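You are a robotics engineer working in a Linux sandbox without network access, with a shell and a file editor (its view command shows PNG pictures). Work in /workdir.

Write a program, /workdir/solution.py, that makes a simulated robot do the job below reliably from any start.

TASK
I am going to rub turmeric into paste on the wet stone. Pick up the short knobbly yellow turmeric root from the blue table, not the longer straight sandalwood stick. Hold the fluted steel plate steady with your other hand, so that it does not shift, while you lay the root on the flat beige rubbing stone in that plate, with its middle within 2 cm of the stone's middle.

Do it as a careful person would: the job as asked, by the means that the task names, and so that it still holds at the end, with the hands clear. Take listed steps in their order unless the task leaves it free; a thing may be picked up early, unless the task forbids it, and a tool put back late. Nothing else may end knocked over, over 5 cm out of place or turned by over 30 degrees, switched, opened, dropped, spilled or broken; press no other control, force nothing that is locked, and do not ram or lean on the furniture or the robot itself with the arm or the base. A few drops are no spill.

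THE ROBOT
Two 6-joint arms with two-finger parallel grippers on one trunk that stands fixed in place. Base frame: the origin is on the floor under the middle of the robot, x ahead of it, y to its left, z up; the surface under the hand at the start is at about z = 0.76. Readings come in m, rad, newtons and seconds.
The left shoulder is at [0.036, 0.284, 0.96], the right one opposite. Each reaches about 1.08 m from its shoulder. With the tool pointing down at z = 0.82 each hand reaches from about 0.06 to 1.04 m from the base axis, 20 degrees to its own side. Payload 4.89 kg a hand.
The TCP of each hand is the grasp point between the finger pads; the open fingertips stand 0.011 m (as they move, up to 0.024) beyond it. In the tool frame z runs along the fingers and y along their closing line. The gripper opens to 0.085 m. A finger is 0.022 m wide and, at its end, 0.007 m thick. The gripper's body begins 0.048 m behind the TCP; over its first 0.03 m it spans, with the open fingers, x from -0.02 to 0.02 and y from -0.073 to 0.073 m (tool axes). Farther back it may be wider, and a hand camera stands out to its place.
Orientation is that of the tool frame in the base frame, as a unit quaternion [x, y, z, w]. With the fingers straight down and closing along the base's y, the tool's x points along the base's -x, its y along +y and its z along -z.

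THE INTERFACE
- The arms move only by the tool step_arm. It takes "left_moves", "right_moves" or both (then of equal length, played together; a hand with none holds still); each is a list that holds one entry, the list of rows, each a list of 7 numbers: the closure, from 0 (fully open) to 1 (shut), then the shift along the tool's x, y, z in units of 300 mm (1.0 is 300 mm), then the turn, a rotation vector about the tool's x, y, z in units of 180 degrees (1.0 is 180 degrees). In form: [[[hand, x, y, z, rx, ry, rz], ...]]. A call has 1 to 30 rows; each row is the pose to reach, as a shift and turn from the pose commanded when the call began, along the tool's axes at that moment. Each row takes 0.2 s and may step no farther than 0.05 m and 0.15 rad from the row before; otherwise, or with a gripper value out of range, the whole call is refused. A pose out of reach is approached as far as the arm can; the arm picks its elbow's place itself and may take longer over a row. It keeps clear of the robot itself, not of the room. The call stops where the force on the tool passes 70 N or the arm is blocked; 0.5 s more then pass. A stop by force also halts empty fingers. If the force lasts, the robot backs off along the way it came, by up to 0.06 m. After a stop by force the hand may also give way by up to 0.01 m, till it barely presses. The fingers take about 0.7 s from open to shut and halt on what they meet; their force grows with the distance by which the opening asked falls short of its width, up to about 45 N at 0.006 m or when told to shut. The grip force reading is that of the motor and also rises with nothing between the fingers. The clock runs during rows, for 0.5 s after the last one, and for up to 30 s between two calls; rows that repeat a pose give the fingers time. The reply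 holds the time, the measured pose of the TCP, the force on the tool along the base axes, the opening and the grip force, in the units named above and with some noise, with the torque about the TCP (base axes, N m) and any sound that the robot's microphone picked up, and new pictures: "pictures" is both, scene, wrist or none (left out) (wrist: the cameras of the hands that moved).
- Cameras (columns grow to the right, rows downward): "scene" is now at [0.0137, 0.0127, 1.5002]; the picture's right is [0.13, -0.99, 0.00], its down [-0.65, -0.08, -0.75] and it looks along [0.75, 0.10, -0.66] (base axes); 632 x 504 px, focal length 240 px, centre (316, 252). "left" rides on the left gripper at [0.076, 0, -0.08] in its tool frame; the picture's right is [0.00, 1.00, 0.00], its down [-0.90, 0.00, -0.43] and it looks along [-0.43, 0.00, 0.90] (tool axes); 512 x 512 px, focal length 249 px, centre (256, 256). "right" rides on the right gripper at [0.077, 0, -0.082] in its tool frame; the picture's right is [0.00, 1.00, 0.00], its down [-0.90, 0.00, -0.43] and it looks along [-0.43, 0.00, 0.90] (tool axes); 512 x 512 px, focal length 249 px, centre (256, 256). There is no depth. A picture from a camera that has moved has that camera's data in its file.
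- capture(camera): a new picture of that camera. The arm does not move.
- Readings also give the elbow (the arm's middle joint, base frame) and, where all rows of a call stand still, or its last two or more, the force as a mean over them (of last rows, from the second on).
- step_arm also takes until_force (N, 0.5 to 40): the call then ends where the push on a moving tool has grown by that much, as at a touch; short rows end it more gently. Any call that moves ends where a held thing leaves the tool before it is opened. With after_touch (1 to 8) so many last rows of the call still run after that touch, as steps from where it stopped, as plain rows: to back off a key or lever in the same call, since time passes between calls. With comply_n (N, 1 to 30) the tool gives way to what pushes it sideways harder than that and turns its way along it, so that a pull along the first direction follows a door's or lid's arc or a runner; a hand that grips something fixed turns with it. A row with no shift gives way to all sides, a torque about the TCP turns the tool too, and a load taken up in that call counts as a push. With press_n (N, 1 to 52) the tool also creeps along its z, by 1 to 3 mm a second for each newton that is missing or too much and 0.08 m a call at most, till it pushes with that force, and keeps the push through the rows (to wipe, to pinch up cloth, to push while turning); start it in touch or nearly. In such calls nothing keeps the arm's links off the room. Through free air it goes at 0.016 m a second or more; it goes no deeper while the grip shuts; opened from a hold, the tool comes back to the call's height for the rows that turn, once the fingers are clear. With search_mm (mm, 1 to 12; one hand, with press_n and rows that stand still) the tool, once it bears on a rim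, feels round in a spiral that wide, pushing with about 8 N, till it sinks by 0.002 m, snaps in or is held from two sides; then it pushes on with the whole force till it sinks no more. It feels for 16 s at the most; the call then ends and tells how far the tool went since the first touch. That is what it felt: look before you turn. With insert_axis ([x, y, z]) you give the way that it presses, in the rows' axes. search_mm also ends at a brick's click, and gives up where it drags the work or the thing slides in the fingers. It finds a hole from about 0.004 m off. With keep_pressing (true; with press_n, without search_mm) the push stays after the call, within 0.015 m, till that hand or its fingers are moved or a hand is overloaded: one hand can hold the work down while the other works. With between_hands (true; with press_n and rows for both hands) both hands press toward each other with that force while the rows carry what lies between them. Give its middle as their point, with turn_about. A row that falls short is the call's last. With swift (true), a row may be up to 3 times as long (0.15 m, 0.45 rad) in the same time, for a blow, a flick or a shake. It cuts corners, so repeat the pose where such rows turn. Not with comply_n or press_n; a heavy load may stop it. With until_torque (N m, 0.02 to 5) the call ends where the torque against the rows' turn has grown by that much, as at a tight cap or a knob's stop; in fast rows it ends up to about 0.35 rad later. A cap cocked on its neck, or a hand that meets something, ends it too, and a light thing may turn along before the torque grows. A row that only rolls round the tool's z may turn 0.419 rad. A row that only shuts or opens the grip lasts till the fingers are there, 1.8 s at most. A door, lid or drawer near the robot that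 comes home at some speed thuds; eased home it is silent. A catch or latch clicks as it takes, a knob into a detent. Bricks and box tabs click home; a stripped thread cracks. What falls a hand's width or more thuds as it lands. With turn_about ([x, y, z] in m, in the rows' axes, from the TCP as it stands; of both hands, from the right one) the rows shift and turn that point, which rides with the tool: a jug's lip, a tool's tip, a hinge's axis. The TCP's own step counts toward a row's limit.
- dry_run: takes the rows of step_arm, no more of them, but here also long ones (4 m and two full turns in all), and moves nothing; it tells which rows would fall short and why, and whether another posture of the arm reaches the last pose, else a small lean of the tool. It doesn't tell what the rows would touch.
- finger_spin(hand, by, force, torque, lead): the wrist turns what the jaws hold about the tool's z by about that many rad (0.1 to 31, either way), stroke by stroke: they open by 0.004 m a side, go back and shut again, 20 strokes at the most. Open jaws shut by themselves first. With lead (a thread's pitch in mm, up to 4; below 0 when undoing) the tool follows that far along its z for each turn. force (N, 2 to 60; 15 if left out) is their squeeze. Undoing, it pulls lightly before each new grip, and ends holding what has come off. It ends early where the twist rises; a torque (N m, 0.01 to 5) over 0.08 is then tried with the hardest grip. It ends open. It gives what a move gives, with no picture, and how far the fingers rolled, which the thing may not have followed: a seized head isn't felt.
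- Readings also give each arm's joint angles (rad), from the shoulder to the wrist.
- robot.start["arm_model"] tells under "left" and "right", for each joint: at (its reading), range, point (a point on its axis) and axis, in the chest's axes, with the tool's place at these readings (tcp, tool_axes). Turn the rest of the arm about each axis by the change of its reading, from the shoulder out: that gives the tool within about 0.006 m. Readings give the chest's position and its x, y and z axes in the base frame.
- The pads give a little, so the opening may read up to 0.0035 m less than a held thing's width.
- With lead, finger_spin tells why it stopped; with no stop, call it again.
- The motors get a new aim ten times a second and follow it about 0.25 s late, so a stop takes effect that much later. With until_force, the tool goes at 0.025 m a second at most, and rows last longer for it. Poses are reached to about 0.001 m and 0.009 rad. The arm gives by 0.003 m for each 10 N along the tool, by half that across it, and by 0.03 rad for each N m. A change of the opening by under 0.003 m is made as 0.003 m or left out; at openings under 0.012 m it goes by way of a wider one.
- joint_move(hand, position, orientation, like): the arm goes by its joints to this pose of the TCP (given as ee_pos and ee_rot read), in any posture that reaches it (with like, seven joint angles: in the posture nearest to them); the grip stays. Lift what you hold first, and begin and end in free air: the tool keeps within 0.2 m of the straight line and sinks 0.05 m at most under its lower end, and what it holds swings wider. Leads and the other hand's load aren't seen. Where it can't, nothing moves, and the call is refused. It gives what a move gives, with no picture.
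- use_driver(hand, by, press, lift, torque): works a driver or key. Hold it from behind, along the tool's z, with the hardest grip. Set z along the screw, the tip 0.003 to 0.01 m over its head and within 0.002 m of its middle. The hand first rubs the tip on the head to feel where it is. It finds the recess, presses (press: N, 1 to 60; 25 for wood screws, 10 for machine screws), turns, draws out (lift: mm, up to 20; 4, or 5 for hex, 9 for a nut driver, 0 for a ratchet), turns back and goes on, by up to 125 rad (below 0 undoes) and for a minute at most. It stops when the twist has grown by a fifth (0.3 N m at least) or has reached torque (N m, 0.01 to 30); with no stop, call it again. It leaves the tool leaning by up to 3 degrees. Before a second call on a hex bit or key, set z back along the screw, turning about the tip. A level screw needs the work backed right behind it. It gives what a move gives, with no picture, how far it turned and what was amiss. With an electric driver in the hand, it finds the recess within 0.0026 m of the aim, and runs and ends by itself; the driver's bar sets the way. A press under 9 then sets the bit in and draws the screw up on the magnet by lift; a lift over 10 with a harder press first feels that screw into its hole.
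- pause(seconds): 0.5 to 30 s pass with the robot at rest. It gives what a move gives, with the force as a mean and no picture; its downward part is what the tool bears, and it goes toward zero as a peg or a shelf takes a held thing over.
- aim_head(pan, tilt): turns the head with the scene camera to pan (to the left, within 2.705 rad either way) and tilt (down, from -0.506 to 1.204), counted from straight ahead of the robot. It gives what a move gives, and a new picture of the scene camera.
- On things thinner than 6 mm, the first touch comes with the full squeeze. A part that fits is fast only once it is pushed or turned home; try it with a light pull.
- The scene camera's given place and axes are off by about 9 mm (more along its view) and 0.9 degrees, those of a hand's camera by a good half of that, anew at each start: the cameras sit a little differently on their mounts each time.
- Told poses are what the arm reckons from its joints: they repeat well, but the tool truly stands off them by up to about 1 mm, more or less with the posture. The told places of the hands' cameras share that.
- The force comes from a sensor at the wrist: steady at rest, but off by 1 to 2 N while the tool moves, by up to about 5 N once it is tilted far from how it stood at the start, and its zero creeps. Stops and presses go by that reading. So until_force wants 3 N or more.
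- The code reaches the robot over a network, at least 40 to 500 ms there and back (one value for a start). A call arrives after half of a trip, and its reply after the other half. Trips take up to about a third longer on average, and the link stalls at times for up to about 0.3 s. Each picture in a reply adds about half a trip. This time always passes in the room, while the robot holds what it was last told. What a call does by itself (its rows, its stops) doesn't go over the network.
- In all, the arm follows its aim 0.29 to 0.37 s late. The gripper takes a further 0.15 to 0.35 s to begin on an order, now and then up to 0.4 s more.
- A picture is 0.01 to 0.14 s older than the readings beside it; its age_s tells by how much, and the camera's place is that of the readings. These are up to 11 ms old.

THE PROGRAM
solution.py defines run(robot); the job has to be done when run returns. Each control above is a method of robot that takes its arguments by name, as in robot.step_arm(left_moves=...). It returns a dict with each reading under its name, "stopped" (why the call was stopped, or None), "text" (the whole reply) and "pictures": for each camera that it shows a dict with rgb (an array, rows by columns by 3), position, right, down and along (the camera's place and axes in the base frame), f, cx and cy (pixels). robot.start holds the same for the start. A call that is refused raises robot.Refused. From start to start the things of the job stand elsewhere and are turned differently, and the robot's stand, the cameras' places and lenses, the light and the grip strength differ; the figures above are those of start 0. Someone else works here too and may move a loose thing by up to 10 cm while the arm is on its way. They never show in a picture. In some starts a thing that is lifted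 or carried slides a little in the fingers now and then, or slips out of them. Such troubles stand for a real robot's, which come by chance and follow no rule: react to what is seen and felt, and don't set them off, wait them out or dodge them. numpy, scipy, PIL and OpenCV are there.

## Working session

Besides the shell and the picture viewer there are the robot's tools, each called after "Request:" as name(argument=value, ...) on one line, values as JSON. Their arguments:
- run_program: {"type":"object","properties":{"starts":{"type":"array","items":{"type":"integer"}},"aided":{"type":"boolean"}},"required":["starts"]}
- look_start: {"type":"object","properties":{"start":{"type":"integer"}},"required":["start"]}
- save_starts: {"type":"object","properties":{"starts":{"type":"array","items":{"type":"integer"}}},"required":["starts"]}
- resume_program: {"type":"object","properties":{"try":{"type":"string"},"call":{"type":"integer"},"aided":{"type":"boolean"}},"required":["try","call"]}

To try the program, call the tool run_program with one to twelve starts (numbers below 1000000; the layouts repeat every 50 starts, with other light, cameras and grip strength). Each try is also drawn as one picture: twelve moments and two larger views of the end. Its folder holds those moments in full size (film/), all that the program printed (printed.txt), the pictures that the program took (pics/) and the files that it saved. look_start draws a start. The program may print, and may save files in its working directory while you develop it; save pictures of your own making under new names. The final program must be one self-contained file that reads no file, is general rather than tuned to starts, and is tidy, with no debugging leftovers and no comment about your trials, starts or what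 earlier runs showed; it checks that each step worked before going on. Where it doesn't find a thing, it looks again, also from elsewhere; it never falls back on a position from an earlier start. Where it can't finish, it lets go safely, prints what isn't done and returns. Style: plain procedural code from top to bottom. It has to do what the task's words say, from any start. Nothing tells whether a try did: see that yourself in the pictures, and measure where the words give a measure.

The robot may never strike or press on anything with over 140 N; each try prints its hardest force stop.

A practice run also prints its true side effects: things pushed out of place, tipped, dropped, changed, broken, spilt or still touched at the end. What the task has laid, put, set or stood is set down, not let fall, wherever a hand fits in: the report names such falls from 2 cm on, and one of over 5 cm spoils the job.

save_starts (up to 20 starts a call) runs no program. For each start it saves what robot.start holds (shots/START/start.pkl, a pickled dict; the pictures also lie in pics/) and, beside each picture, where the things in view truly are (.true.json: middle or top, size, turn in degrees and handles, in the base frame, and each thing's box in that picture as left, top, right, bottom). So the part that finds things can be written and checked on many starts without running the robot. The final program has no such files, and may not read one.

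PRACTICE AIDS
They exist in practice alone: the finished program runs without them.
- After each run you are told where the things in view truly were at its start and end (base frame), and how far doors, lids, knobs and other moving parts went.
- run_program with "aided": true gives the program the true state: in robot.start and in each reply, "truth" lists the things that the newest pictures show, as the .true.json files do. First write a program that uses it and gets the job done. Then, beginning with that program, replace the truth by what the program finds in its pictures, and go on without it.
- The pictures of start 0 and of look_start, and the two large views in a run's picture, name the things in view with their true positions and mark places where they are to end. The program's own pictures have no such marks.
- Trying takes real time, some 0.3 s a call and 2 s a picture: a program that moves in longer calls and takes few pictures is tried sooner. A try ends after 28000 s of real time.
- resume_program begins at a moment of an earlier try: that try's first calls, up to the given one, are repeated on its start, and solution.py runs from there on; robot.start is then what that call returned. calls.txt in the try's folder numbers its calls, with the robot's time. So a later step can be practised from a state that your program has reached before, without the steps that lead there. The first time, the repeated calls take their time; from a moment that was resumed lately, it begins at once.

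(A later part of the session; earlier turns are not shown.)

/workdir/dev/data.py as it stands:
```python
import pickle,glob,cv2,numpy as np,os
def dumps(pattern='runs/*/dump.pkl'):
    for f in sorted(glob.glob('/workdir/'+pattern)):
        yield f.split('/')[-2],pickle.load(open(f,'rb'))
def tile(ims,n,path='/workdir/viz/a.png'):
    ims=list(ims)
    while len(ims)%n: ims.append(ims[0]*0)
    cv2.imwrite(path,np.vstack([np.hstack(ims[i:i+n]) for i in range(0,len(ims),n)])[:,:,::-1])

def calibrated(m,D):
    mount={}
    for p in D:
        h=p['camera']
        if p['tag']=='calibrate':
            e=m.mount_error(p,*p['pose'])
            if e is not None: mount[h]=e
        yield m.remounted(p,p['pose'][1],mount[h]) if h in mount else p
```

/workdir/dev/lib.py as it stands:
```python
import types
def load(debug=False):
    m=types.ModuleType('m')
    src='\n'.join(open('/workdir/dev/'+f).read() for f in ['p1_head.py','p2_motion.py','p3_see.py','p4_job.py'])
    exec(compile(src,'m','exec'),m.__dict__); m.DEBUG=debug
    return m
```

Request:
run_program(starts=[100,105,108,109,112,119], aided=true)

```text
start 100: the program ran to its end; ended at 87 s after 43 calls; force stops 0; side effects: none; picture: runs/012_start100/film.png
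truly, at the start (base frame, m): turmeric root middle [0.662, 0.267, 0.767], turned -90.0 degrees; fluted steel plate middle [0.975, -0.101, 0.771], turned -90.0 degrees; rubbing stone top [0.968, -0.109, 0.775], turned -90.0 degrees; small steel bowl middle [0.945, -0.355, 0.775], turned -90.0 degrees; rubbing stone middle [0.975, -0.108, 0.769], turned -90.0 degrees; right table drawer middle [0.777, -0.415, 0.645], slid to 0.0 (shut 0.0, open 0.3); face-pack spatula middle [0.945, -0.436, 0.764], turned 7.0 degrees
truly, at the end (base frame, m): turmeric root middle [0.972, -0.107, 0.782], turned -149.0 degrees; fluted steel plate middle [0.975, -0.101, 0.771], turned -90.0 degrees; rubbing stone top [0.968, -0.109, 0.775], turned -90.0 degrees; right table drawer middle [0.777, -0.415, 0.645], slid to 0.0 (shut 0.0, open 0.3)
truly, parts that move: right table drawer slides from 0 (shut) to 300 (open) mm: 0 at the start, 0 to 0 on the way, 0 at the end; left table drawer slides from 0 (shut) to 300 (open) mm: 0 at the start, 0 to 0 on the way, 0 at the end; dial turns from 0 (shut) to 355 (open) degrees: 0 at the start, 0 to 0 on the way, 0 at the end
The root lies 2 mm from the stone's middle.
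Done: the turmeric root lies on the stone.
calls 43 time 86.3

start 105: the program ran to its end; ended at 77 s after 43 calls; force stops 0; side effects: none; picture: runs/012_start105/film.png
truly, at the start (base frame, m): turmeric root middle [0.659, 0.222, 0.767], turned -90.0 degrees; fluted steel plate middle [1.025, -0.101, 0.771], turned -90.0 degrees; rubbing stone top [1.018, -0.109, 0.775], turned -90.0 degrees; small steel bowl middle [0.995, -0.355, 0.775], turned -90.0 degrees; right table drawer middle [0.827, -0.415, 0.645], slid to 0.0 (shut 0.0, open 0.3); rubbing stone middle [1.025, -0.108, 0.769], turned -90.0 degrees; face-pack spatula middle [0.995, -0.436, 0.764], turned 7.0 degrees
truly, at the end (base frame, m): turmeric root middle [1.025, -0.11, 0.782], turned -147.0 degrees; fluted steel plate middle [1.026, -0.103, 0.771], turned -91.0 degrees; rubbing stone top [1.018, -0.11, 0.775], turned -91.0 degrees
truly, parts that move: right table drawer slides from 0 (shut) to 300 (open) mm: 0 at the start, 0 to 0 on the way, 0 at the end; left table drawer slides from 0 (shut) to 300 (open) mm: 0 at the start, 0 to 0 on the way, 0 at the end; dial turns from 0 (shut) to 355 (open) degrees: 0 at the start, 0 to 0 on the way, 0 at the end
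The root lies 2 mm from the stone's middle.
Done: the turmeric root lies on the stone.
calls 43 time 77.3

start 108: the program ran to its end; ended at 79 s after 43 calls; force stops 0; side effects: none; picture: runs/012_start108/film.png
truly, at the start (base frame, m): turmeric root middle [0.672, 0.263, 0.767], turned -90.0 degrees; fluted steel plate middle [0.925, -0.101, 0.771], turned -90.0 degrees; rubbing stone top [0.918, -0.109, 0.775], turned -90.0 degrees; small steel bowl middle [0.895, -0.355, 0.775], turned -90.0 degrees; face-pack spatula middle [0.895, -0.436, 0.764], turned 7.0 degrees; right table drawer middle [0.727, -0.415, 0.645], slid to 0.0 (shut 0.0, open 0.3); rubbing stone middle [0.925, -0.108, 0.769], turned -90.0 degrees; teaspoon middle [0.905, -0.485, 0.767], turned -4.0 degrees; almond middle [0.85, 0.261, 0.764], turned 30.0 degrees; left table drawer middle [0.727, 0.215, 0.645], slid to 0.0 (shut 0.0, open 0.3); lid middle [0.95, -0.57, 0.8], turned -90.0 degrees; almond middle [0.88, 0.178, 0.768], turned 105.0 degrees; nutmeg middle [0.92, 0.32, 0.769], turned -70.0 degrees; almond middle [0.898, 0.191, 0.768], turned 80.0 degrees; wide steel bowl middle [0.895, 0.175, 0.776], turned -90.0 degrees; hand mirror middle [0.89, 0.5, 0.766], turned -82.0 degrees
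truly, at the end (base frame, m): turmeric root middle [0.924, -0.108, 0.782], turned -148.0 degrees; fluted steel plate middle [0.926, -0.102, 0.771], turned -90.0 degrees; rubbing stone top [0.919, -0.11, 0.775], turned -90.0 degrees; right table drawer middle [0.727, -0.415, 0.645], slid to 0.0 (shut 0.0, open 0.3); hand mirror middle [0.89, 0.5, 0.766], turned -82.0 degrees; face-pack spatula middle [0.895, -0.436, 0.764], turned 7.0 degrees; lid middle [0.95, -0.57, 0.8], turned -90.0 degrees; teaspoon middle [0.905, -0.485, 0.767], turned -4.0 degrees; small steel bowl middle [0.895, -0.355, 0.775], turned -90.0 degrees; sponge middle [0.91, -0.73, 0.776]
truly, parts that move: right table drawer slides from 0 (shut) to 300 (open) mm: 0 at the start, 0 to 0 on the way, 0 at the end; left table drawer slides from 0 (shut) to 300 (open) mm: 0 at the start, 0 to 0 on the way, 0 at the end; dial turns from 0 (shut) to 355 (open) degrees: 0 at the start, 0 to 0 on the way, 0 at the end
The root lies 2 mm from the stone's middle.
Done: the turmeric root lies on the stone.
calls 43 time 78.7

start 109: the program ran to its end; ended at 93 s after 43 calls; force stops 0; side effects: none; picture: runs/012_start109/film.png
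truly, at the start (base frame, m): turmeric root middle [0.745, -0.006, 0.767], turned -90.0 degrees; fluted steel plate middle [0.975, -0.101, 0.771], turned -90.0 degrees; rubbing stone top [0.968, -0.109, 0.775], turned -90.0 degrees; almond middle [0.895, 0.114, 0.764], turned -50.0 degrees; almond middle [0.9, 0.261, 0.764], turned 30.0 degrees; left table drawer middle [0.777, 0.215, 0.645], slid to 0.0 (shut 0.0, open 0.3); almond middle [0.93, 0.178, 0.768], turned 105.0 degrees; wide steel bowl middle [0.945, 0.175, 0.776], turned -90.0 degrees; almond middle [0.945, 0.161, 0.768], turned -70.0 degrees; almond middle [0.948, 0.191, 0.768], turned 80.0 degrees; almond middle [0.965, 0.174, 0.768], turned -85.0 degrees; nutmeg middle [0.97, 0.32, 0.769], turned -70.0 degrees
truly, at the end (base frame, m): turmeric root middle [0.975, -0.107, 0.782], turned -150.0 degrees; fluted steel plate middle [0.976, -0.102, 0.771], turned -90.0 degrees; rubbing stone top [0.969, -0.11, 0.775], turned -90.0 degrees; right table drawer middle [0.777, -0.415, 0.645], slid to 0.0 (shut 0.0, open 0.3)
truly, parts that move: left table drawer slides from 0 (shut) to 300 (open) mm: 0 at the start, 0 to 0 on the way, 0 at the end; right table drawer slides from 0 (shut) to 300 (open) mm: 0 at the start, 0 to 0 on the way, 0 at the end; dial turns from 0 (shut) to 355 (open) degrees: 0 at the start, 0 to 0 on the way, 0 at the end
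The root lies 1 mm from the stone's middle.
Done: the turmeric root lies on the stone.
calls 43 time 92.9

start 112: the program ran to its end; ended at 81 s after 43 calls; force stops 0; side effects: none; picture: runs/012_start112/film.png
truly, at the start (base frame, m): turmeric root middle [0.702, -0.104, 0.767], turned -90.0 degrees; fluted steel plate middle [0.975, -0.101, 0.771], turned -90.0 degrees; rubbing stone top [0.968, -0.109, 0.775], turned -90.0 degrees; right table drawer middle [0.777, -0.415, 0.645], slid to 0.0 (shut 0.0, open 0.3); small steel bowl middle [0.945, -0.355, 0.775], turned -90.0 degrees; left table drawer middle [0.777, 0.215, 0.645], slid to 0.0 (shut 0.0, open 0.3); face-pack spatula middle [0.945, -0.436, 0.764], turned 7.0 degrees; almond middle [0.895, 0.114, 0.764], turned -50.0 degrees; almond middle [0.9, 0.261, 0.764], turned 30.0 degrees
truly, at the end (base frame, m): turmeric root middle [0.974, -0.106, 0.782], turned -150.0 degrees; fluted steel plate middle [0.975, -0.102, 0.771], turned -90.0 degrees; rubbing stone top [0.967, -0.109, 0.775], turned -90.0 degrees; right table drawer middle [0.777, -0.415, 0.645], slid to 0.0 (shut 0.0, open 0.3)
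truly, parts that move: right table drawer slides from 0 (shut) to 300 (open) mm: 0 at the start, 0 to 0 on the way, 0 at the end; left table drawer slides from 0 (shut) to 300 (open) mm: 0 at the start, 0 to 0 on the way, 0 at the end; dial turns from 0 (shut) to 355 (open) degrees: 0 at the start, 0 to 0 on the way, 0 at the end
The root lies 1 mm from the stone's middle.
Done: the turmeric root lies on the stone.
calls 43 time 80.8

start 119: the program ran to its end; ended at 81 s after 43 calls; force stops 0; side effects: none; picture: runs/012_start119/film.png
truly, at the start (base frame, m): turmeric root middle [0.788, -0.139, 0.767], turned -90.0 degrees; fluted steel plate middle [0.925, -0.151, 0.771], turned -90.0 degrees; rubbing stone top [0.918, -0.159, 0.775], turned -90.0 degrees; almond middle [0.845, 0.064, 0.764], turned -50.0 degrees; almond middle [0.85, 0.211, 0.764], turned 30.0 degrees; almond middle [0.88, 0.128, 0.768], turned 105.0 degrees; right table drawer middle [0.727, -0.465, 0.645], slid to 0.0 (shut 0.0, open 0.3); left table drawer middle [0.727, 0.165, 0.645], slid to 0.0 (shut 0.0, open 0.3); wide steel bowl middle [0.895, 0.125, 0.776], turned -90.0 degrees; almond middle [0.895, 0.111, 0.768], turned -70.0 degrees; almond middle [0.898, 0.141, 0.768], turned 80.0 degrees; almond middle [0.915, 0.124, 0.768], turned -85.0 degrees
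truly, at the end (base frame, m): fluted steel plate middle [0.924, -0.151, 0.771], turned -91.0 degrees; rubbing stone top [0.916, -0.159, 0.775], turned -91.0 degrees; right table drawer middle [0.727, -0.465, 0.645], slid to 0.0 (shut 0.0, open 0.3); face-pack spatula middle [0.895, -0.486, 0.764], turned 7.0 degrees; small steel bowl middle [0.895, -0.405, 0.775], turned -90.0 degrees; hand mirror middle [0.89, 0.45, 0.766], turned -82.0 degrees; teaspoon middle [0.905, -0.535, 0.767], turned -4.0 degrees; lid middle [0.95, -0.62, 0.8], turned -90.0 degrees
truly, parts that move: right table drawer slides from 0 (shut) to 300 (open) mm: 0 at the start, 0 to 0 on the way, 0 at the end; left table drawer slides from 0 (shut) to 300 (open) mm: 0 at the start, 0 to 0 on the way, 0 at the end; dial turns from 0 (shut) to 355 (open) degrees: 0 at the start, 0 to 0 on the way, 0 at the end
The root lies 1 mm from the stone's middle.
Done: the turmeric root lies on the stone.
calls 43 time 80.4
```

View /workdir/runs/012_start119/film.png

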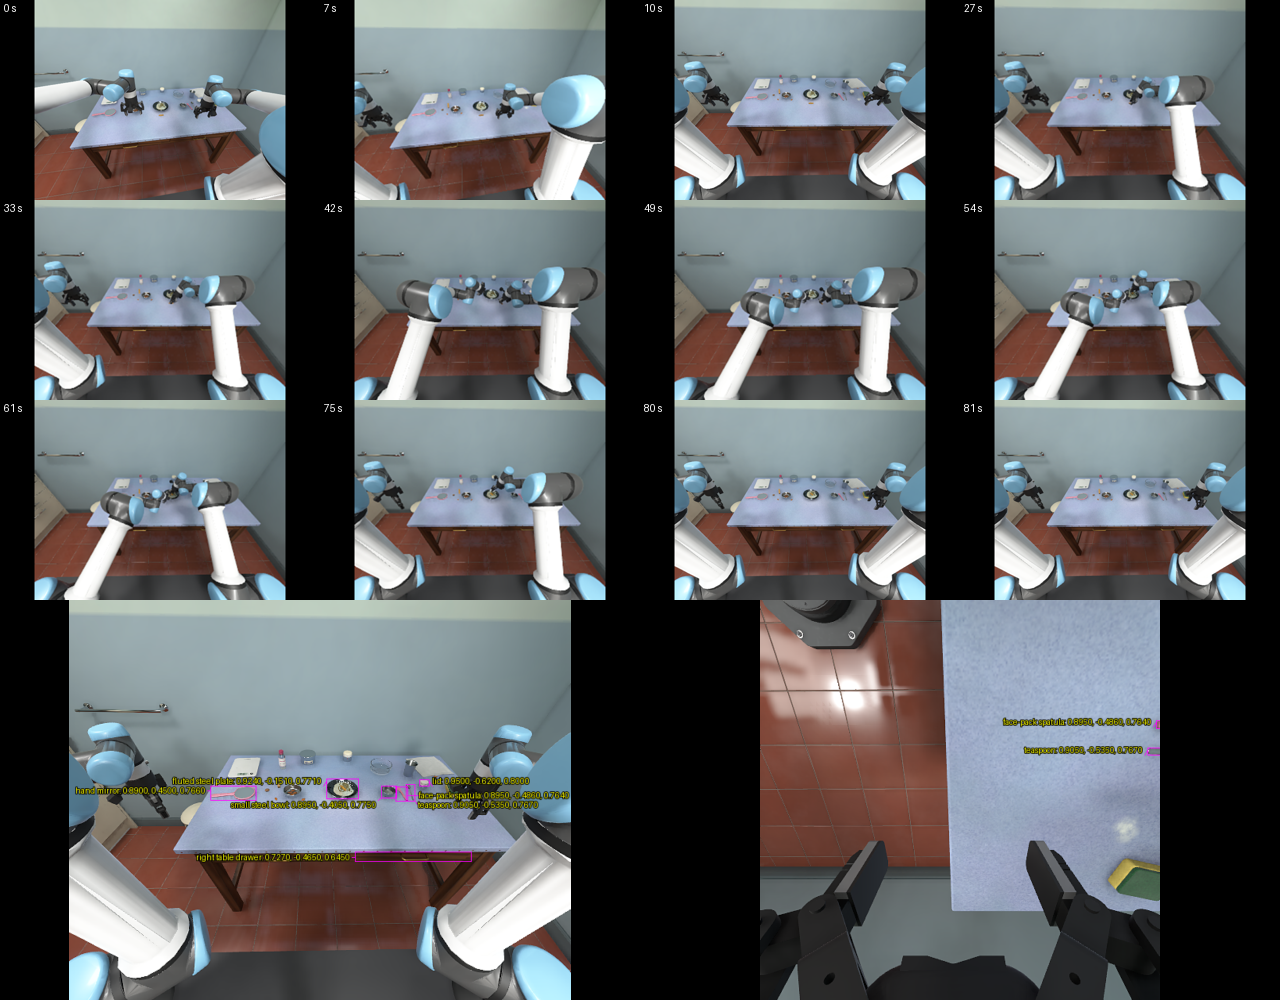

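```bash
cd /workdir; cat runs/012_start119/log.txt | cut -c1-220; python dev/ev2.py 'runs/012*/dump.pkl'
```

```text
1 2.2 left calibrate<<module> [0.5996, 0.3005, 0.9001] F [-0.2, 0.4, -0.2] w 0.0852 0.1 
2   look left calibrate ('turmer', [0.788, -0.139, 0.767], -90.0, 0) ('fluted', [0.925, -0.151, 0.771], -90.0, 0)
       mount_error -> [-0.0031  0.0036 -0.0045  0.0024 -0.0001 -0.0099]
3 4.4 right calibrate<<module> [0.6002, -0.2997, 0.8998] F [-0.4, 0.0, 0.4] w 0.0852 0.0 
4   look right calibrate ('turmer', [0.788, -0.139, 0.767], -90.0, 0) ('fluted', [0.925, -0.151, 0.771], -90.0, 0)
       mount_error -> [ 0.0018  0.0027 -0.0004  0.003   0.0058  0.0008]
5 7.0 left park<overviews<survey [0.5488, 0.5497, 0.9806] F [0.1, 0.2, -0.2] w 0.0852 0.1 
6 9.2 right park<overviews<survey [0.5492, -0.5503, 0.9805] F [0.3, 0.1, -0.2] w 0.0852 0.1 
7   look scene survey ('turmer', [0.788, -0.139, 0.767], -90.0, 0) ('fluted', [0.925, -0.151, 0.771], -90.0, 0)
       find_roots -> [(([ 0.7983, -0.115 ,  0.7665]), 1.580787280530714)]
       survey -> (([ 0.935, -0.125,  0.781]), (([ 0.7983, -0.115 ,  0.7665]), 1.580787280530714))
8 15.3 right hover_over_root<pick_up<w [0.6776, -0.3278, 0.928] F [0.0, 0.2, 0.7] w 0.0852 0.0 
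9 19.8 right hover_over_root<pick_up<w [0.798, -0.1174, 0.8789] F [0.5, 0.2, 0.7] w 0.0852 0.1 
10   look right root0.09 ('turmer', [0.788, -0.139, 0.767], -90.0, 0) ('fluted', [0.925, -0.151, 0.771], -90.0, 0)
       find_roots -> [(([ 0.7878, -0.1395,  0.7665]), 1.5726898965092992)]
11 22.0 right hover_over_root<pick_up<w [0.7883, -0.142, 0.8186] F [0.9, 0.6, 0.5] w 0.0404 0.1 
12   look right root0.03 ('turmer', [0.788, -0.139, 0.767], -90.0, 0) ('fluted', [0.925, -0.151, 0.771], -90.0, 0)
       find_roots -> [(([ 0.788 , -0.1395,  0.7665]), 1.5635064126967269)]
13 24.4 right pick_up<w [0.7882, -0.142, 0.7932] F [0.4, 0.4, 1.2] w 0.0404 0.0 
14 26.9 right feel_down<pick_up<w [0.7884, -0.1422, 0.7852] F [0.9, 0.5, 1.7] w 0.0404 0.1 stopped in row 9 (right hand): the force on the tool changed by as much as was asked; the commanded pose now l
15 27.9 right rise<pick_up<w [0.7874, -0.1422, 0.7881] F [0.8, -0.2, 0.3] w 0.0404 0.0 
16 30.0 right set_jaws<grip_root<pick_up [0.7882, -0.1422, 0.7885] F [0.6, 0.4, 0.4] w 0.0176 0.0 
17 31.6 right set_jaws<grip_root<pick_up [0.7882, -0.1422, 0.7884] F [0.7, 0.5, 0.4] w 0.0144 0.0 
18 33.3 right set_jaws<grip_root<pick_up [0.7882, -0.1422, 0.7884] F [0.6, 0.3, 0.1] w 0.0136 9.7 
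19 34.8 right rise<pick_up<w [0.7881, -0.1422, 0.8261] F [1.0, 0.0, -0.6] w 0.0136 9.5 
       pick_up -> (0.5251751985425367, 0.4363323129985824, 3.141592653589793)
20 37.5 right carry<lay_on_stone<w [0.752, -0.2315, 0.8258] F [0.5, 1.2, 0.6] w 0.0136 9.1 
21 42.1 left hold_plate<w<lay_on_stone [0.8207, -0.0551, 0.9072] F [0.2, 0.0, -0.5] w 0.0196 0.1 
22   look left plate_far ('turmer', [0.754, -0.23, 0.804], -149.0, 6) ('fluted', [0.925, -0.151, 0.771], -90.0, 0)
       find_rim -> [ 0.9217 -0.153   0.781 ]
23 44.3 left hold_plate<w<lay_on_stone [0.821, -0.0896, 0.8127] F [0.0, 0.1, -0.5] w 0.0196 0.1 
24   look left plate_near ('turmer', [0.754, -0.23, 0.804], -149.0, 6) ('fluted', [0.925, -0.151, 0.771], -90.0, 0)
       find_rim -> [ 0.921 -0.151  0.781]
25 47.0 left hold_plate<w<lay_on_stone [0.8392, -0.1014, 0.791] F [-0.2, 0.1, -0.5] w 0.0196 0.1 
26 48.9 left set_jaws<hold_plate<w [0.8392, -0.1015, 0.7911] F [0.1, 0.0, -0.5] w 0.0104 0.1 
27 50.9 left set_jaws<hold_plate<w [0.8389, -0.1011, 0.7919] F [1.0, 0.4, 2.5] w 0.0064 32.9 
       hold_plate -> [ 0.9217 -0.153   0.781 ]
28 52.4 right carry<locate_stone<lay_on_stone [0.8207, -0.2116, 0.8265] F [-0.3, 0.8, 0.6] w 0.0136 9.1 
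29   look right stone ('turmer', [0.823, -0.21, 0.804], -149.0, 6) ('fluted', [0.924, -0.151, 0.771], -91.0, 0)
       find_stone -> [ 0.9215 -0.1568  0.775 ]
30 54.5 right carry<lay_on_stone<w [0.9194, -0.1589, 0.826] F [0.2, 0.6, 0.5] w 0.0136 8.9 
31   look right held ('turmer', [0.922, -0.157, 0.804], -149.0, 6) ('fluted', [0.924, -0.151, 0.771], -91.0, 0)
       find_held_root -> [ 0.9223 -0.1575  0.8041]
32 56.4 right set_down<lay_on_stone<w [0.9193, -0.158, 0.8106] F [0.4, 1.0, 0.5] w 0.0136 9.4 
33 58.6 right feel_down<set_down<lay_on_stone [0.919, -0.1579, 0.8045] F [0.2, 0.6, 1.5] w 0.0136 8.8 stopped in row 8 (right hand): the force on the tool changed by as much as was asked; the commanded pose now l
34 60.9 right set_jaws<set_down<lay_on_stone [0.919, -0.1578, 0.8045] F [0.1, 0.7, 0.9] w 0.0396 0.0 
35 62.4 right rise<set_down<lay_on_stone [0.9188, -0.1579, 0.8443] F [0.0, 0.9, 0.0] w 0.0396 0.0 
36 64.7 right lies_well<lay_on_stone<w [0.8675, -0.1883, 0.8844] F [0.2, 1.0, 0.4] w 0.0852 0.1 
37   look right laid ('turmer', [0.922, -0.157, 0.782], -149.0, 0) ('fluted', [0.924, -0.151, 0.771], -91.0, 0)
       find_roots -> [(([ 0.9224, -0.1575,  0.7815]), -2.614789956117758)]
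       find_stone -> [ 0.9218 -0.1562  0.775 ]
       lay_on_stone -> True
38 67.2 left set_jaws<release_plate<clear_hands [0.8389, -0.101, 0.7919] F [0.1, 0.0, -0.3] w 0.02 0.1 
39 69.1 left release_plate<clear_hands [0.8151, -0.0861, 0.8192] F [0.6, -0.1, -0.8] w 0.02 0.1 
40 70.5 left park<clear_hands [0.8147, -0.086, 0.8801] F [0.1, -0.4, -0.8] w 0.02 0.1 
41 75.0 left park<clear_hands [0.5481, 0.549, 0.9813] F [0.1, 0.4, -0.4] w 0.0852 0.1 
42 79.2 right park<clear_hands [0.5509, -0.5512, 0.9792] F [0.1, 0.3, -0.1] w 0.0852 0.1 
43   look scene survey ('turmer', [0.922, -0.157, 0.782], -149.0, 0) ('fluted', [0.924, -0.151, 0.771], -91.0, 0)
       find_roots -> [(([ 0.9347, -0.132 ,  0.7815]), -2.7433719642553176)]
       survey -> (([ 0.935, -0.125,  0.781]), (([ 0.9347, -0.132 ,  0.7815]), -2.7433719642553176))
survey plate 12 / 12 mean [0.7 6. ] sd [12.6 12.6] max [26. 26.] 012_start119 MISS []
survey root 12 / 12 mean [2.4 5.6] sd [11.1 11.5] max [21.2 25. ] 012_start119 MISS []
root0.09 root 6 / 6 mean [-0.6 -0.1] sd [0.6 0.6] max [1.8 1.2] 012_start108 MISS []
root0.09 angle 6 / 6 mean [-0.2] sd [0.2] max [0.4] 012_start100 MISS []
root0.03 root 6 / 6 mean [-0.6 -0.1] sd [0.5 0.5] max [1.7 1. ] 012_start108 MISS []
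root0.03 angle 6 / 6 mean [-0.1] sd [0.1] max [0.3] 012_start108 MISS []
plate_far 6 / 6 mean [-0.6 -1.5] sd [1.7 2. ] max [3.2 5.1] 012_start105 MISS []
plate_near 6 / 6 mean [-1.3  0.4] sd [2.8 2.9] max [4.3 4.8] 012_start105 MISS []
stone stone 6 / 6 mean [5.  2.7] sd [1.  0.9] max [6.5 4.1] 012_start109 MISS []
held 6 / 6 mean [0.1 0.6] sd [0.6 0.8] max [1.1 1.8] 012_start108 MISS []
laid root 6 / 6 mean [0.1 0.1] sd [0.7 0.8] max [1.4 1.3] 012_start109 MISS []
laid angle 6 / 6 mean [-0.6] sd [0.4] max [1.] 012_start108 MISS []
laid stone 6 / 6 mean [5.6 3.2] sd [0.9 1.1] max [6.8 5. ] 012_start112 MISS []
```

Request:
run_program(starts=[110,113,114,115,117,118,151,152,153,154], aided=true)

```text
start 110: the program ran to its end; ended at 82 s after 43 calls; force stops 0; side effects: none; picture: runs/013_start110/film.png
truly, at the start (base frame, m): turmeric root middle [0.666, 0.131, 0.767], turned -90.0 degrees; fluted steel plate middle [0.975, -0.051, 0.771], turned -90.0 degrees; rubbing stone top [0.968, -0.059, 0.775], turned -90.0 degrees; small steel bowl middle [0.945, -0.305, 0.775], turned -90.0 degrees; right table drawer middle [0.777, -0.365, 0.645], slid to 0.0 (shut 0.0, open 0.3); face-pack spatula middle [0.945, -0.386, 0.764], turned 7.0 degrees; almond middle [0.9, 0.311, 0.764], turned 30.0 degrees; rubbing stone middle [0.975, -0.058, 0.769], turned -90.0 degrees; almond middle [0.895, 0.164, 0.764], turned -50.0 degrees; left table drawer middle [0.777, 0.265, 0.645], slid to 0.0 (shut 0.0, open 0.3); teaspoon middle [0.955, -0.435, 0.767], turned -4.0 degrees
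truly, at the end (base frame, m): fluted steel plate middle [0.975, -0.051, 0.771], turned -90.0 degrees; rubbing stone top [0.967, -0.058, 0.775], turned -90.0 degrees; right table drawer middle [0.777, -0.365, 0.645], slid to 0.0 (shut 0.0, open 0.3); hand mirror middle [0.94, 0.55, 0.766], turned -82.0 degrees
truly, parts that move: right table drawer slides from 0 (shut) to 300 (open) mm: 0 at the start, 0 to 0 on the way, 0 at the end; left table drawer slides from 0 (shut) to 300 (open) mm: 0 at the start, 0 to 0 on the way, 0 at the end; dial turns from 0 (shut) to 355 (open) degrees: 0 at the start, 0 to 0 on the way, 0 at the end
The root lies 1 mm from the stone's middle.
Done: the turmeric root lies on the stone.
calls 43 time 81.6

start 113: the program ran to its end; ended at 90 s after 43 calls; force stops 0; side effects: none; picture: runs/013_start113/film.png
truly, at the start (base frame, m): turmeric root middle [0.637, 0.102, 0.767], turned -90.0 degrees; fluted steel plate middle [0.925, -0.151, 0.771], turned -90.0 degrees; rubbing stone top [0.918, -0.159, 0.775], turned -90.0 degrees; small steel bowl middle [0.895, -0.405, 0.775], turned -90.0 degrees; face-pack spatula middle [0.895, -0.486, 0.764], turned 7.0 degrees; rubbing stone middle [0.925, -0.158, 0.769], turned -90.0 degrees; right table drawer middle [0.727, -0.465, 0.645], slid to 0.0 (shut 0.0, open 0.3); teaspoon middle [0.905, -0.535, 0.767], turned -4.0 degrees; lid middle [0.95, -0.62, 0.8], turned -90.0 degrees; almond middle [0.845, 0.064, 0.764], turned -50.0 degrees; little glass jar middle [0.95, -0.62, 0.781], turned -90.0 degrees; almond middle [0.85, 0.211, 0.764], turned 30.0 degrees; almond middle [0.88, 0.128, 0.768], turned 105.0 degrees; left table drawer middle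 [0.727, 0.165, 0.645], slid to 0.0 (shut 0.0, open 0.3); wide steel bowl middle [0.895, 0.125, 0.776], turned -90.0 degrees; almond middle [0.895, 0.111, 0.768], turned -70.0 degrees
truly, at the end (base frame, m): fluted steel plate middle [0.926, -0.152, 0.771], turned -90.0 degrees; rubbing stone top [0.919, -0.16, 0.775], turned -90.0 degrees; right table drawer middle [0.727, -0.465, 0.645], slid to 0.0 (shut 0.0, open 0.3); face-pack spatula middle [0.895, -0.486, 0.764], turned 7.0 degrees; hand mirror middle [0.89, 0.45, 0.766], turned -82.0 degrees; small steel bowl middle [0.895, -0.405, 0.775], turned -90.0 degrees; teaspoon middle [0.905, -0.535, 0.767], turned -4.0 degrees; lid middle [0.95, -0.62, 0.8], turned -90.0 degrees
truly, parts that move: right table drawer slides from 0 (shut) to 300 (open) mm: 0 at the start, 0 to 0 on the way, 0 at the end; left table drawer slides from 0 (shut) to 300 (open) mm: 0 at the start, 0 to 0 on the way, 0 at the end; dial turns from 0 (shut) to 355 (open) degrees: 0 at the start, 0 to 0 on the way, 0 at the end
The root lies 1 mm from the stone's middle.
Done: the turmeric root lies on the stone.
calls 43 time 89.6

start 114: the program ran to its end; ended at 85 s after 43 calls; force stops 0; side effects: none; picture: runs/013_start114/film.png
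truly, at the start (base frame, m): turmeric root middle [0.759, 0.22, 0.767], turned -90.0 degrees; fluted steel plate middle [0.975, -0.101, 0.771], turned -90.0 degrees; rubbing stone top [0.968, -0.109, 0.775], turned -90.0 degrees; almond middle [0.9, 0.261, 0.764], turned 30.0 degrees; almond middle [0.895, 0.114, 0.764], turned -50.0 degrees; almond middle [0.93, 0.178, 0.768], turned 105.0 degrees; wide steel bowl middle [0.945, 0.175, 0.776], turned -90.0 degrees; almond middle [0.948, 0.191, 0.768], turned 80.0 degrees; almond middle [0.945, 0.161, 0.768], turned -70.0 degrees; small steel bowl middle [0.945, -0.355, 0.775], turned -90.0 degrees; right table drawer middle [0.777, -0.415, 0.645], slid to 0.0 (shut 0.0, open 0.3); almond middle [0.965, 0.174, 0.768], turned -85.0 degrees; left table drawer middle [0.777, 0.215, 0.645], slid to 0.0 (shut 0.0, open 0.3); nutmeg middle [0.97, 0.32, 0.769], turned -70.0 degrees; face-pack spatula middle [0.945, -0.436, 0.764], turned 7.0 degrees; rubbing stone middle [0.975, -0.108, 0.769], turned -90.0 degrees
truly, at the end (base frame, m): fluted steel plate middle [0.976, -0.102, 0.771], turned -90.0 degrees; rubbing stone top [0.968, -0.109, 0.775], turned -90.0 degrees; right table drawer middle [0.777, -0.415, 0.645], slid to 0.0 (shut 0.0, open 0.3)
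truly, parts that move: right table drawer slides from 0 (shut) to 300 (open) mm: 0 at the start, 0 to 0 on the way, 0 at the end; left table drawer slides from 0 (shut) to 300 (open) mm: 0 at the start, 0 to 0 on the way, 0 at the end; dial turns from 0 (shut) to 355 (open) degrees: 0 at the start, 0 to 0 on the way, 0 at the end
The root lies 0 mm from the stone's middle.
Done: the turmeric root lies on the stone.
calls 43 time 85.2

start 115: the program ran to its end; ended at 88 s after 44 calls; force stops 0; side effects: none; picture: runs/013_start115/film.png
truly, at the start (base frame, m): turmeric root middle [0.68, 0.249, 0.767], turned -90.0 degrees; fluted steel plate middle [0.925, -0.101, 0.771], turned -90.0 degrees; rubbing stone top [0.918, -0.109, 0.775], turned -90.0 degrees; almond middle [0.85, 0.261, 0.764], turned 30.0 degrees; nutmeg middle [0.92, 0.32, 0.769], turned -70.0 degrees; hand mirror middle [0.89, 0.5, 0.766], turned -82.0 degrees; almond middle [0.898, 0.191, 0.768], turned 80.0 degrees; wide steel bowl middle [0.895, 0.175, 0.776], turned -90.0 degrees; almond middle [0.845, 0.114, 0.764], turned -50.0 degrees; almond middle [0.915, 0.174, 0.768], turned -85.0 degrees; left table drawer middle [0.727, 0.215, 0.645], slid to 0.0 (shut 0.0, open 0.3); sandalwood stick middle [0.99, 0.265, 0.768], turned 10.0 degrees; small steel bowl middle [0.895, -0.355, 0.775], turned -90.0 degrees; right table drawer middle [0.727, -0.415, 0.645], slid to 0.0 (shut 0.0, open 0.3); face-pack spatula middle [0.895, -0.436, 0.764], turned 7.0 degrees; kitchen scale tare button middle [1.068, 0.439, 0.779], slid to -0.0 (shut 0.0, open 0.002)
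truly, at the end (base frame, m): turmeric root middle [0.924, -0.107, 0.782], turned -147.0 degrees; fluted steel plate middle [0.925, -0.102, 0.771], turned -90.0 degrees; rubbing stone top [0.918, -0.109, 0.775], turned -90.0 degrees; right table drawer middle [0.727, -0.415, 0.645], slid to 0.0 (shut 0.0, open 0.3); hand mirror middle [0.89, 0.5, 0.766], turned -82.0 degrees; face-pack spatula middle [0.895, -0.436, 0.764], turned 7.0 degrees; lid middle [0.95, -0.57, 0.8], turned -90.0 degrees; teaspoon middle [0.905, -0.485, 0.767], turned -4.0 degrees; small steel bowl middle [0.895, -0.355, 0.775], turned -90.0 degrees
truly, parts that move: left table drawer slides from 0 (shut) to 300 (open) mm: 0 at the start, 0 to 0 on the way, 0 at the end; right table drawer slides from 0 (shut) to 300 (open) mm: 0 at the start, 0 to 0 on the way, 0 at the end; kitchen scale tare button slides from 0 (shut) to 2 (open) mm: -0 at the start, -0 to -0 on the way, -0 at the end; dial turns from 0 (shut) to 355 (open) degrees: 0 at the start, 0 to 0 on the way, 0 at the end
The root lies 0 mm from the stone's middle.
Done: the turmeric root lies on the stone.
calls 44 time 87.5

start 117: the program ran to its end; ended at 148 s after 76 calls; force stops 0; side effects: none; picture: runs/013_start117/film.png
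truly, at the start (base frame, m): turmeric root middle [0.659, 0.098, 0.767], turned -90.0 degrees; fluted steel plate middle [0.925, -0.101, 0.771], turned -90.0 degrees; rubbing stone top [0.918, -0.109, 0.775], turned -90.0 degrees; almond middle [0.85, 0.261, 0.764], turned 30.0 degrees; almond middle [0.845, 0.114, 0.764], turned -50.0 degrees; almond middle [0.88, 0.178, 0.768], turned 105.0 degrees; wide steel bowl middle [0.895, 0.175, 0.776], turned -90.0 degrees; almond middle [0.898, 0.191, 0.768], turned 80.0 degrees; almond middle [0.895, 0.161, 0.768], turned -70.0 degrees; almond middle [0.915, 0.174, 0.768], turned -85.0 degrees; left table drawer middle [0.727, 0.215, 0.645], slid to 0.0 (shut 0.0, open 0.3); nutmeg middle [0.92, 0.32, 0.769], turned -70.0 degrees; sandalwood stick middle [0.99, 0.265, 0.768], turned 10.0 degrees; hand mirror middle [0.89, 0.5, 0.766], turned -82.0 degrees; rubbing stone middle [0.925, -0.108, 0.769], turned -90.0 degrees; right table drawer middle [0.727, -0.415, 0.645], slid to 0.0 (shut 0.0, open 0.3)
truly, at the end (base frame, m): turmeric root middle [0.925, -0.108, 0.782], turned -150.0 degrees; fluted steel plate middle [0.926, -0.103, 0.771], turned -91.0 degrees; rubbing stone top [0.918, -0.11, 0.775], turned -91.0 degrees; right table drawer middle [0.727, -0.415, 0.645], slid to 0.0 (shut 0.0, open 0.3); hand mirror middle [0.89, 0.5, 0.766], turned -82.0 degrees; face-pack spatula middle [0.895, -0.436, 0.764], turned 7.0 degrees; lid middle [0.95, -0.57, 0.8], turned -90.0 degrees; teaspoon middle [0.905, -0.485, 0.767], turned -4.0 degrees; small steel bowl middle [0.895, -0.355, 0.775], turned -90.0 degrees
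truly, parts that move: left table drawer slides from 0 (shut) to 300 (open) mm: 0 at the start, 0 to 0 on the way, 0 at the end; right table drawer slides from 0 (shut) to 300 (open) mm: 0 at the start, 0 to 0 on the way, 0 at the end; dial turns from 0 (shut) to 355 (open) degrees: 0 at the start, 0 to 0 on the way, 0 at the end
The root lies 1 mm from the stone's middle.
Done: the turmeric root lies on the stone.
calls 76 time 147.8

start 118: the program ran to its end; ended at 90 s after 44 calls; force stops 0; side effects: none; picture: runs/013_start118/film.png
truly, at the start (base frame, m): turmeric root middle [0.694, 0.146, 0.767], turned -90.0 degrees; fluted steel plate middle [1.025, -0.151, 0.771], turned -90.0 degrees; rubbing stone top [1.018, -0.159, 0.775], turned -90.0 degrees; small steel bowl middle [0.995, -0.405, 0.775], turned -90.0 degrees; rubbing stone middle [1.025, -0.158, 0.769], turned -90.0 degrees; right table drawer middle [0.827, -0.465, 0.645], slid to 0.0 (shut 0.0, open 0.3); face-pack spatula middle [0.995, -0.486, 0.764], turned 7.0 degrees
truly, at the end (base frame, m): fluted steel plate middle [1.025, -0.152, 0.771], turned -90.0 degrees; rubbing stone top [1.018, -0.159, 0.775], turned -90.0 degrees; right table drawer middle [0.827, -0.465, 0.645], slid to 0.0 (shut 0.0, open 0.3)
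truly, parts that move: right table drawer slides from 0 (shut) to 300 (open) mm: 0 at the start, 0 to 0 on the way, 0 at the end; left table drawer slides from 0 (shut) to 300 (open) mm: 0 at the start, 0 to 0 on the way, 0 at the end; dial turns from 0 (shut) to 355 (open) degrees: 0 at the start, 0 to 0 on the way, 0 at the end
The root lies 1 mm from the stone's middle.
Done: the turmeric root lies on the stone.
calls 44 time 90.0

start 151: the program ran to its end; ended at 79 s after 43 calls; force stops 0; side effects: none; picture: runs/013_start151/film.png
truly, at the start (base frame, m): turmeric root middle [0.806, 0.112, 0.767], turned -90.0 degrees; fluted steel plate middle [0.975, -0.151, 0.771], turned -90.0 degrees; rubbing stone top [0.968, -0.159, 0.775], turned -90.0 degrees
truly, at the end (base frame, m): turmeric root middle [0.974, -0.157, 0.782], turned -154.0 degrees; fluted steel plate middle [0.976, -0.152, 0.771], turned -90.0 degrees; rubbing stone top [0.968, -0.159, 0.775], turned -90.0 degrees; right table drawer middle [0.777, -0.465, 0.645], slid to 0.0 (shut 0.0, open 0.3)
truly, parts that move: left table drawer slides from 0 (shut) to 300 (open) mm: 0 at the start, 0 to 0 on the way, 0 at the end; right table drawer slides from 0 (shut) to 300 (open) mm: 0 at the start, 0 to 0 on the way, 0 at the end; dial turns from 0 (shut) to 355 (open) degrees: 0 at the start, 0 to 0 on the way, 0 at the end
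The root lies 1 mm from the stone's middle.
Done: the turmeric root lies on the stone.
calls 43 time 79.4

start 152: the program ran to its end; ended at 83 s after 43 calls; force stops 0; side effects: none; picture: runs/013_start152/film.png
truly, at the start (base frame, m): turmeric root middle [0.678, 0.022, 0.767], turned -90.0 degrees; fluted steel plate middle [0.925, -0.101, 0.771], turned -90.0 degrees; rubbing stone top [0.918, -0.109, 0.775], turned -90.0 degrees; right table drawer middle [0.727, -0.415, 0.645], slid to 0.0 (shut 0.0, open 0.3); small steel bowl middle [0.895, -0.355, 0.775], turned -90.0 degrees; face-pack spatula middle [0.895, -0.436, 0.764], turned 7.0 degrees; almond middle [0.845, 0.114, 0.764], turned -50.0 degrees; teaspoon middle [0.905, -0.485, 0.767], turned -4.0 degrees; almond middle [0.85, 0.261, 0.764], turned 30.0 degrees; left table drawer middle [0.727, 0.215, 0.645], slid to 0.0 (shut 0.0, open 0.3); almond middle [0.88, 0.178, 0.768], turned 105.0 degrees
truly, at the end (base frame, m): turmeric root middle [0.926, -0.108, 0.782], turned -149.0 degrees; fluted steel plate middle [0.926, -0.102, 0.771], turned -90.0 degrees; rubbing stone top [0.918, -0.11, 0.775], turned -90.0 degrees; right table drawer middle [0.727, -0.415, 0.645], slid to 0.0 (shut 0.0, open 0.3); hand mirror middle [0.89, 0.5, 0.766], turned -82.0 degrees; face-pack spatula middle [0.895, -0.436, 0.764], turned 7.0 degrees; lid middle [0.95, -0.57, 0.8], turned -90.0 degrees; teaspoon middle [0.905, -0.485, 0.767], turned -4.0 degrees; small steel bowl middle [0.895, -0.355, 0.775], turned -90.0 degrees
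truly, parts that move: right table drawer slides from 0 (shut) to 300 (open) mm: 0 at the start, 0 to 0 on the way, 0 at the end; left table drawer slides from 0 (shut) to 300 (open) mm: 0 at the start, 0 to 0 on the way, 0 at the end; dial turns from 0 (shut) to 355 (open) degrees: 0 at the start, 0 to 0 on the way, 0 at the end
The root lies 2 mm from the stone's middle.
Done: the turmeric root lies on the stone.
calls 43 time 82.8

start 153: the program ran to its end; ended at 89 s after 44 calls; force stops 0; side effects: none; picture: runs/013_start153/film.png
truly, at the start (base frame, m): turmeric root middle [0.735, -0.06, 0.767], turned -90.0 degrees; fluted steel plate middle [0.975, -0.101, 0.771], turned -90.0 degrees; rubbing stone top [0.968, -0.109, 0.775], turned -90.0 degrees; small steel bowl middle [0.945, -0.355, 0.775], turned -90.0 degrees; right table drawer middle [0.777, -0.415, 0.645], slid to 0.0 (shut 0.0, open 0.3); almond middle [0.895, 0.114, 0.764], turned -50.0 degrees; face-pack spatula middle [0.945, -0.436, 0.764], turned 7.0 degrees; left table drawer middle [0.777, 0.215, 0.645], slid to 0.0 (shut 0.0, open 0.3); almond middle [0.9, 0.261, 0.764], turned 30.0 degrees; wide steel bowl middle [0.945, 0.175, 0.776], turned -90.0 degrees; almond middle [0.945, 0.161, 0.768], turned -70.0 degrees; almond middle [0.948, 0.191, 0.768], turned 80.0 degrees; teaspoon middle [0.955, -0.485, 0.767], turned -4.0 degrees; almond middle [0.965, 0.174, 0.768], turned -85.0 degrees
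truly, at the end (base frame, m): fluted steel plate middle [0.977, -0.103, 0.771], turned -91.0 degrees; rubbing stone top [0.97, -0.111, 0.775], turned -91.0 degrees; right table drawer middle [0.777, -0.415, 0.645], slid to 0.0 (shut 0.0, open 0.3)
truly, parts that move: right table drawer slides from 0 (shut) to 300 (open) mm: 0 at the start, 0 to 0 on the way, 0 at the end; left table drawer slides from 0 (shut) to 300 (open) mm: 0 at the start, 0 to 0 on the way, 0 at the end; dial turns from 0 (shut) to 355 (open) degrees: 0 at the start, 0 to 0 on the way, 0 at the end
The root lies 1 mm from the stone's middle.
Done: the turmeric root lies on the stone.
calls 44 time 88.2

start 154: the program ran to its end; ended at 86 s after 43 calls; force stops 0; side effects: none; picture: runs/013_start154/film.png
truly, at the start (base frame, m): turmeric root middle [0.662, -0.153, 0.767], turned -90.0 degrees; fluted steel plate middle [1.025, -0.151, 0.771], turned -90.0 degrees; rubbing stone top [1.018, -0.159, 0.775], turned -90.0 degrees; small steel bowl middle [0.995, -0.405, 0.775], turned -90.0 degrees; face-pack spatula middle [0.995, -0.486, 0.764], turned 7.0 degrees; right table drawer middle [0.827, -0.465, 0.645], slid to 0.0 (shut 0.0, open 0.3)
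truly, at the end (base frame, m): fluted steel plate middle [1.026, -0.152, 0.771], turned -90.0 degrees; rubbing stone top [1.019, -0.159, 0.775], turned -90.0 degrees; right table drawer middle [0.827, -0.465, 0.645], slid to 0.0 (shut 0.0, open 0.3)
truly, parts that move: right table drawer slides from 0 (shut) to 300 (open) mm: 0 at the start, 0 to 0 on the way, 0 at the end; left table drawer slides from 0 (shut) to 300 (open) mm: 0 at the start, 0 to 0 on the way, 0 at the end; dial turns from 0 (shut) to 355 (open) degrees: 0 at the start, 0 to 0 on the way, 0 at the end
The root lies 1 mm from the stone's middle.
Done: the turmeric root lies on the stone.
calls 43 time 85.3
```

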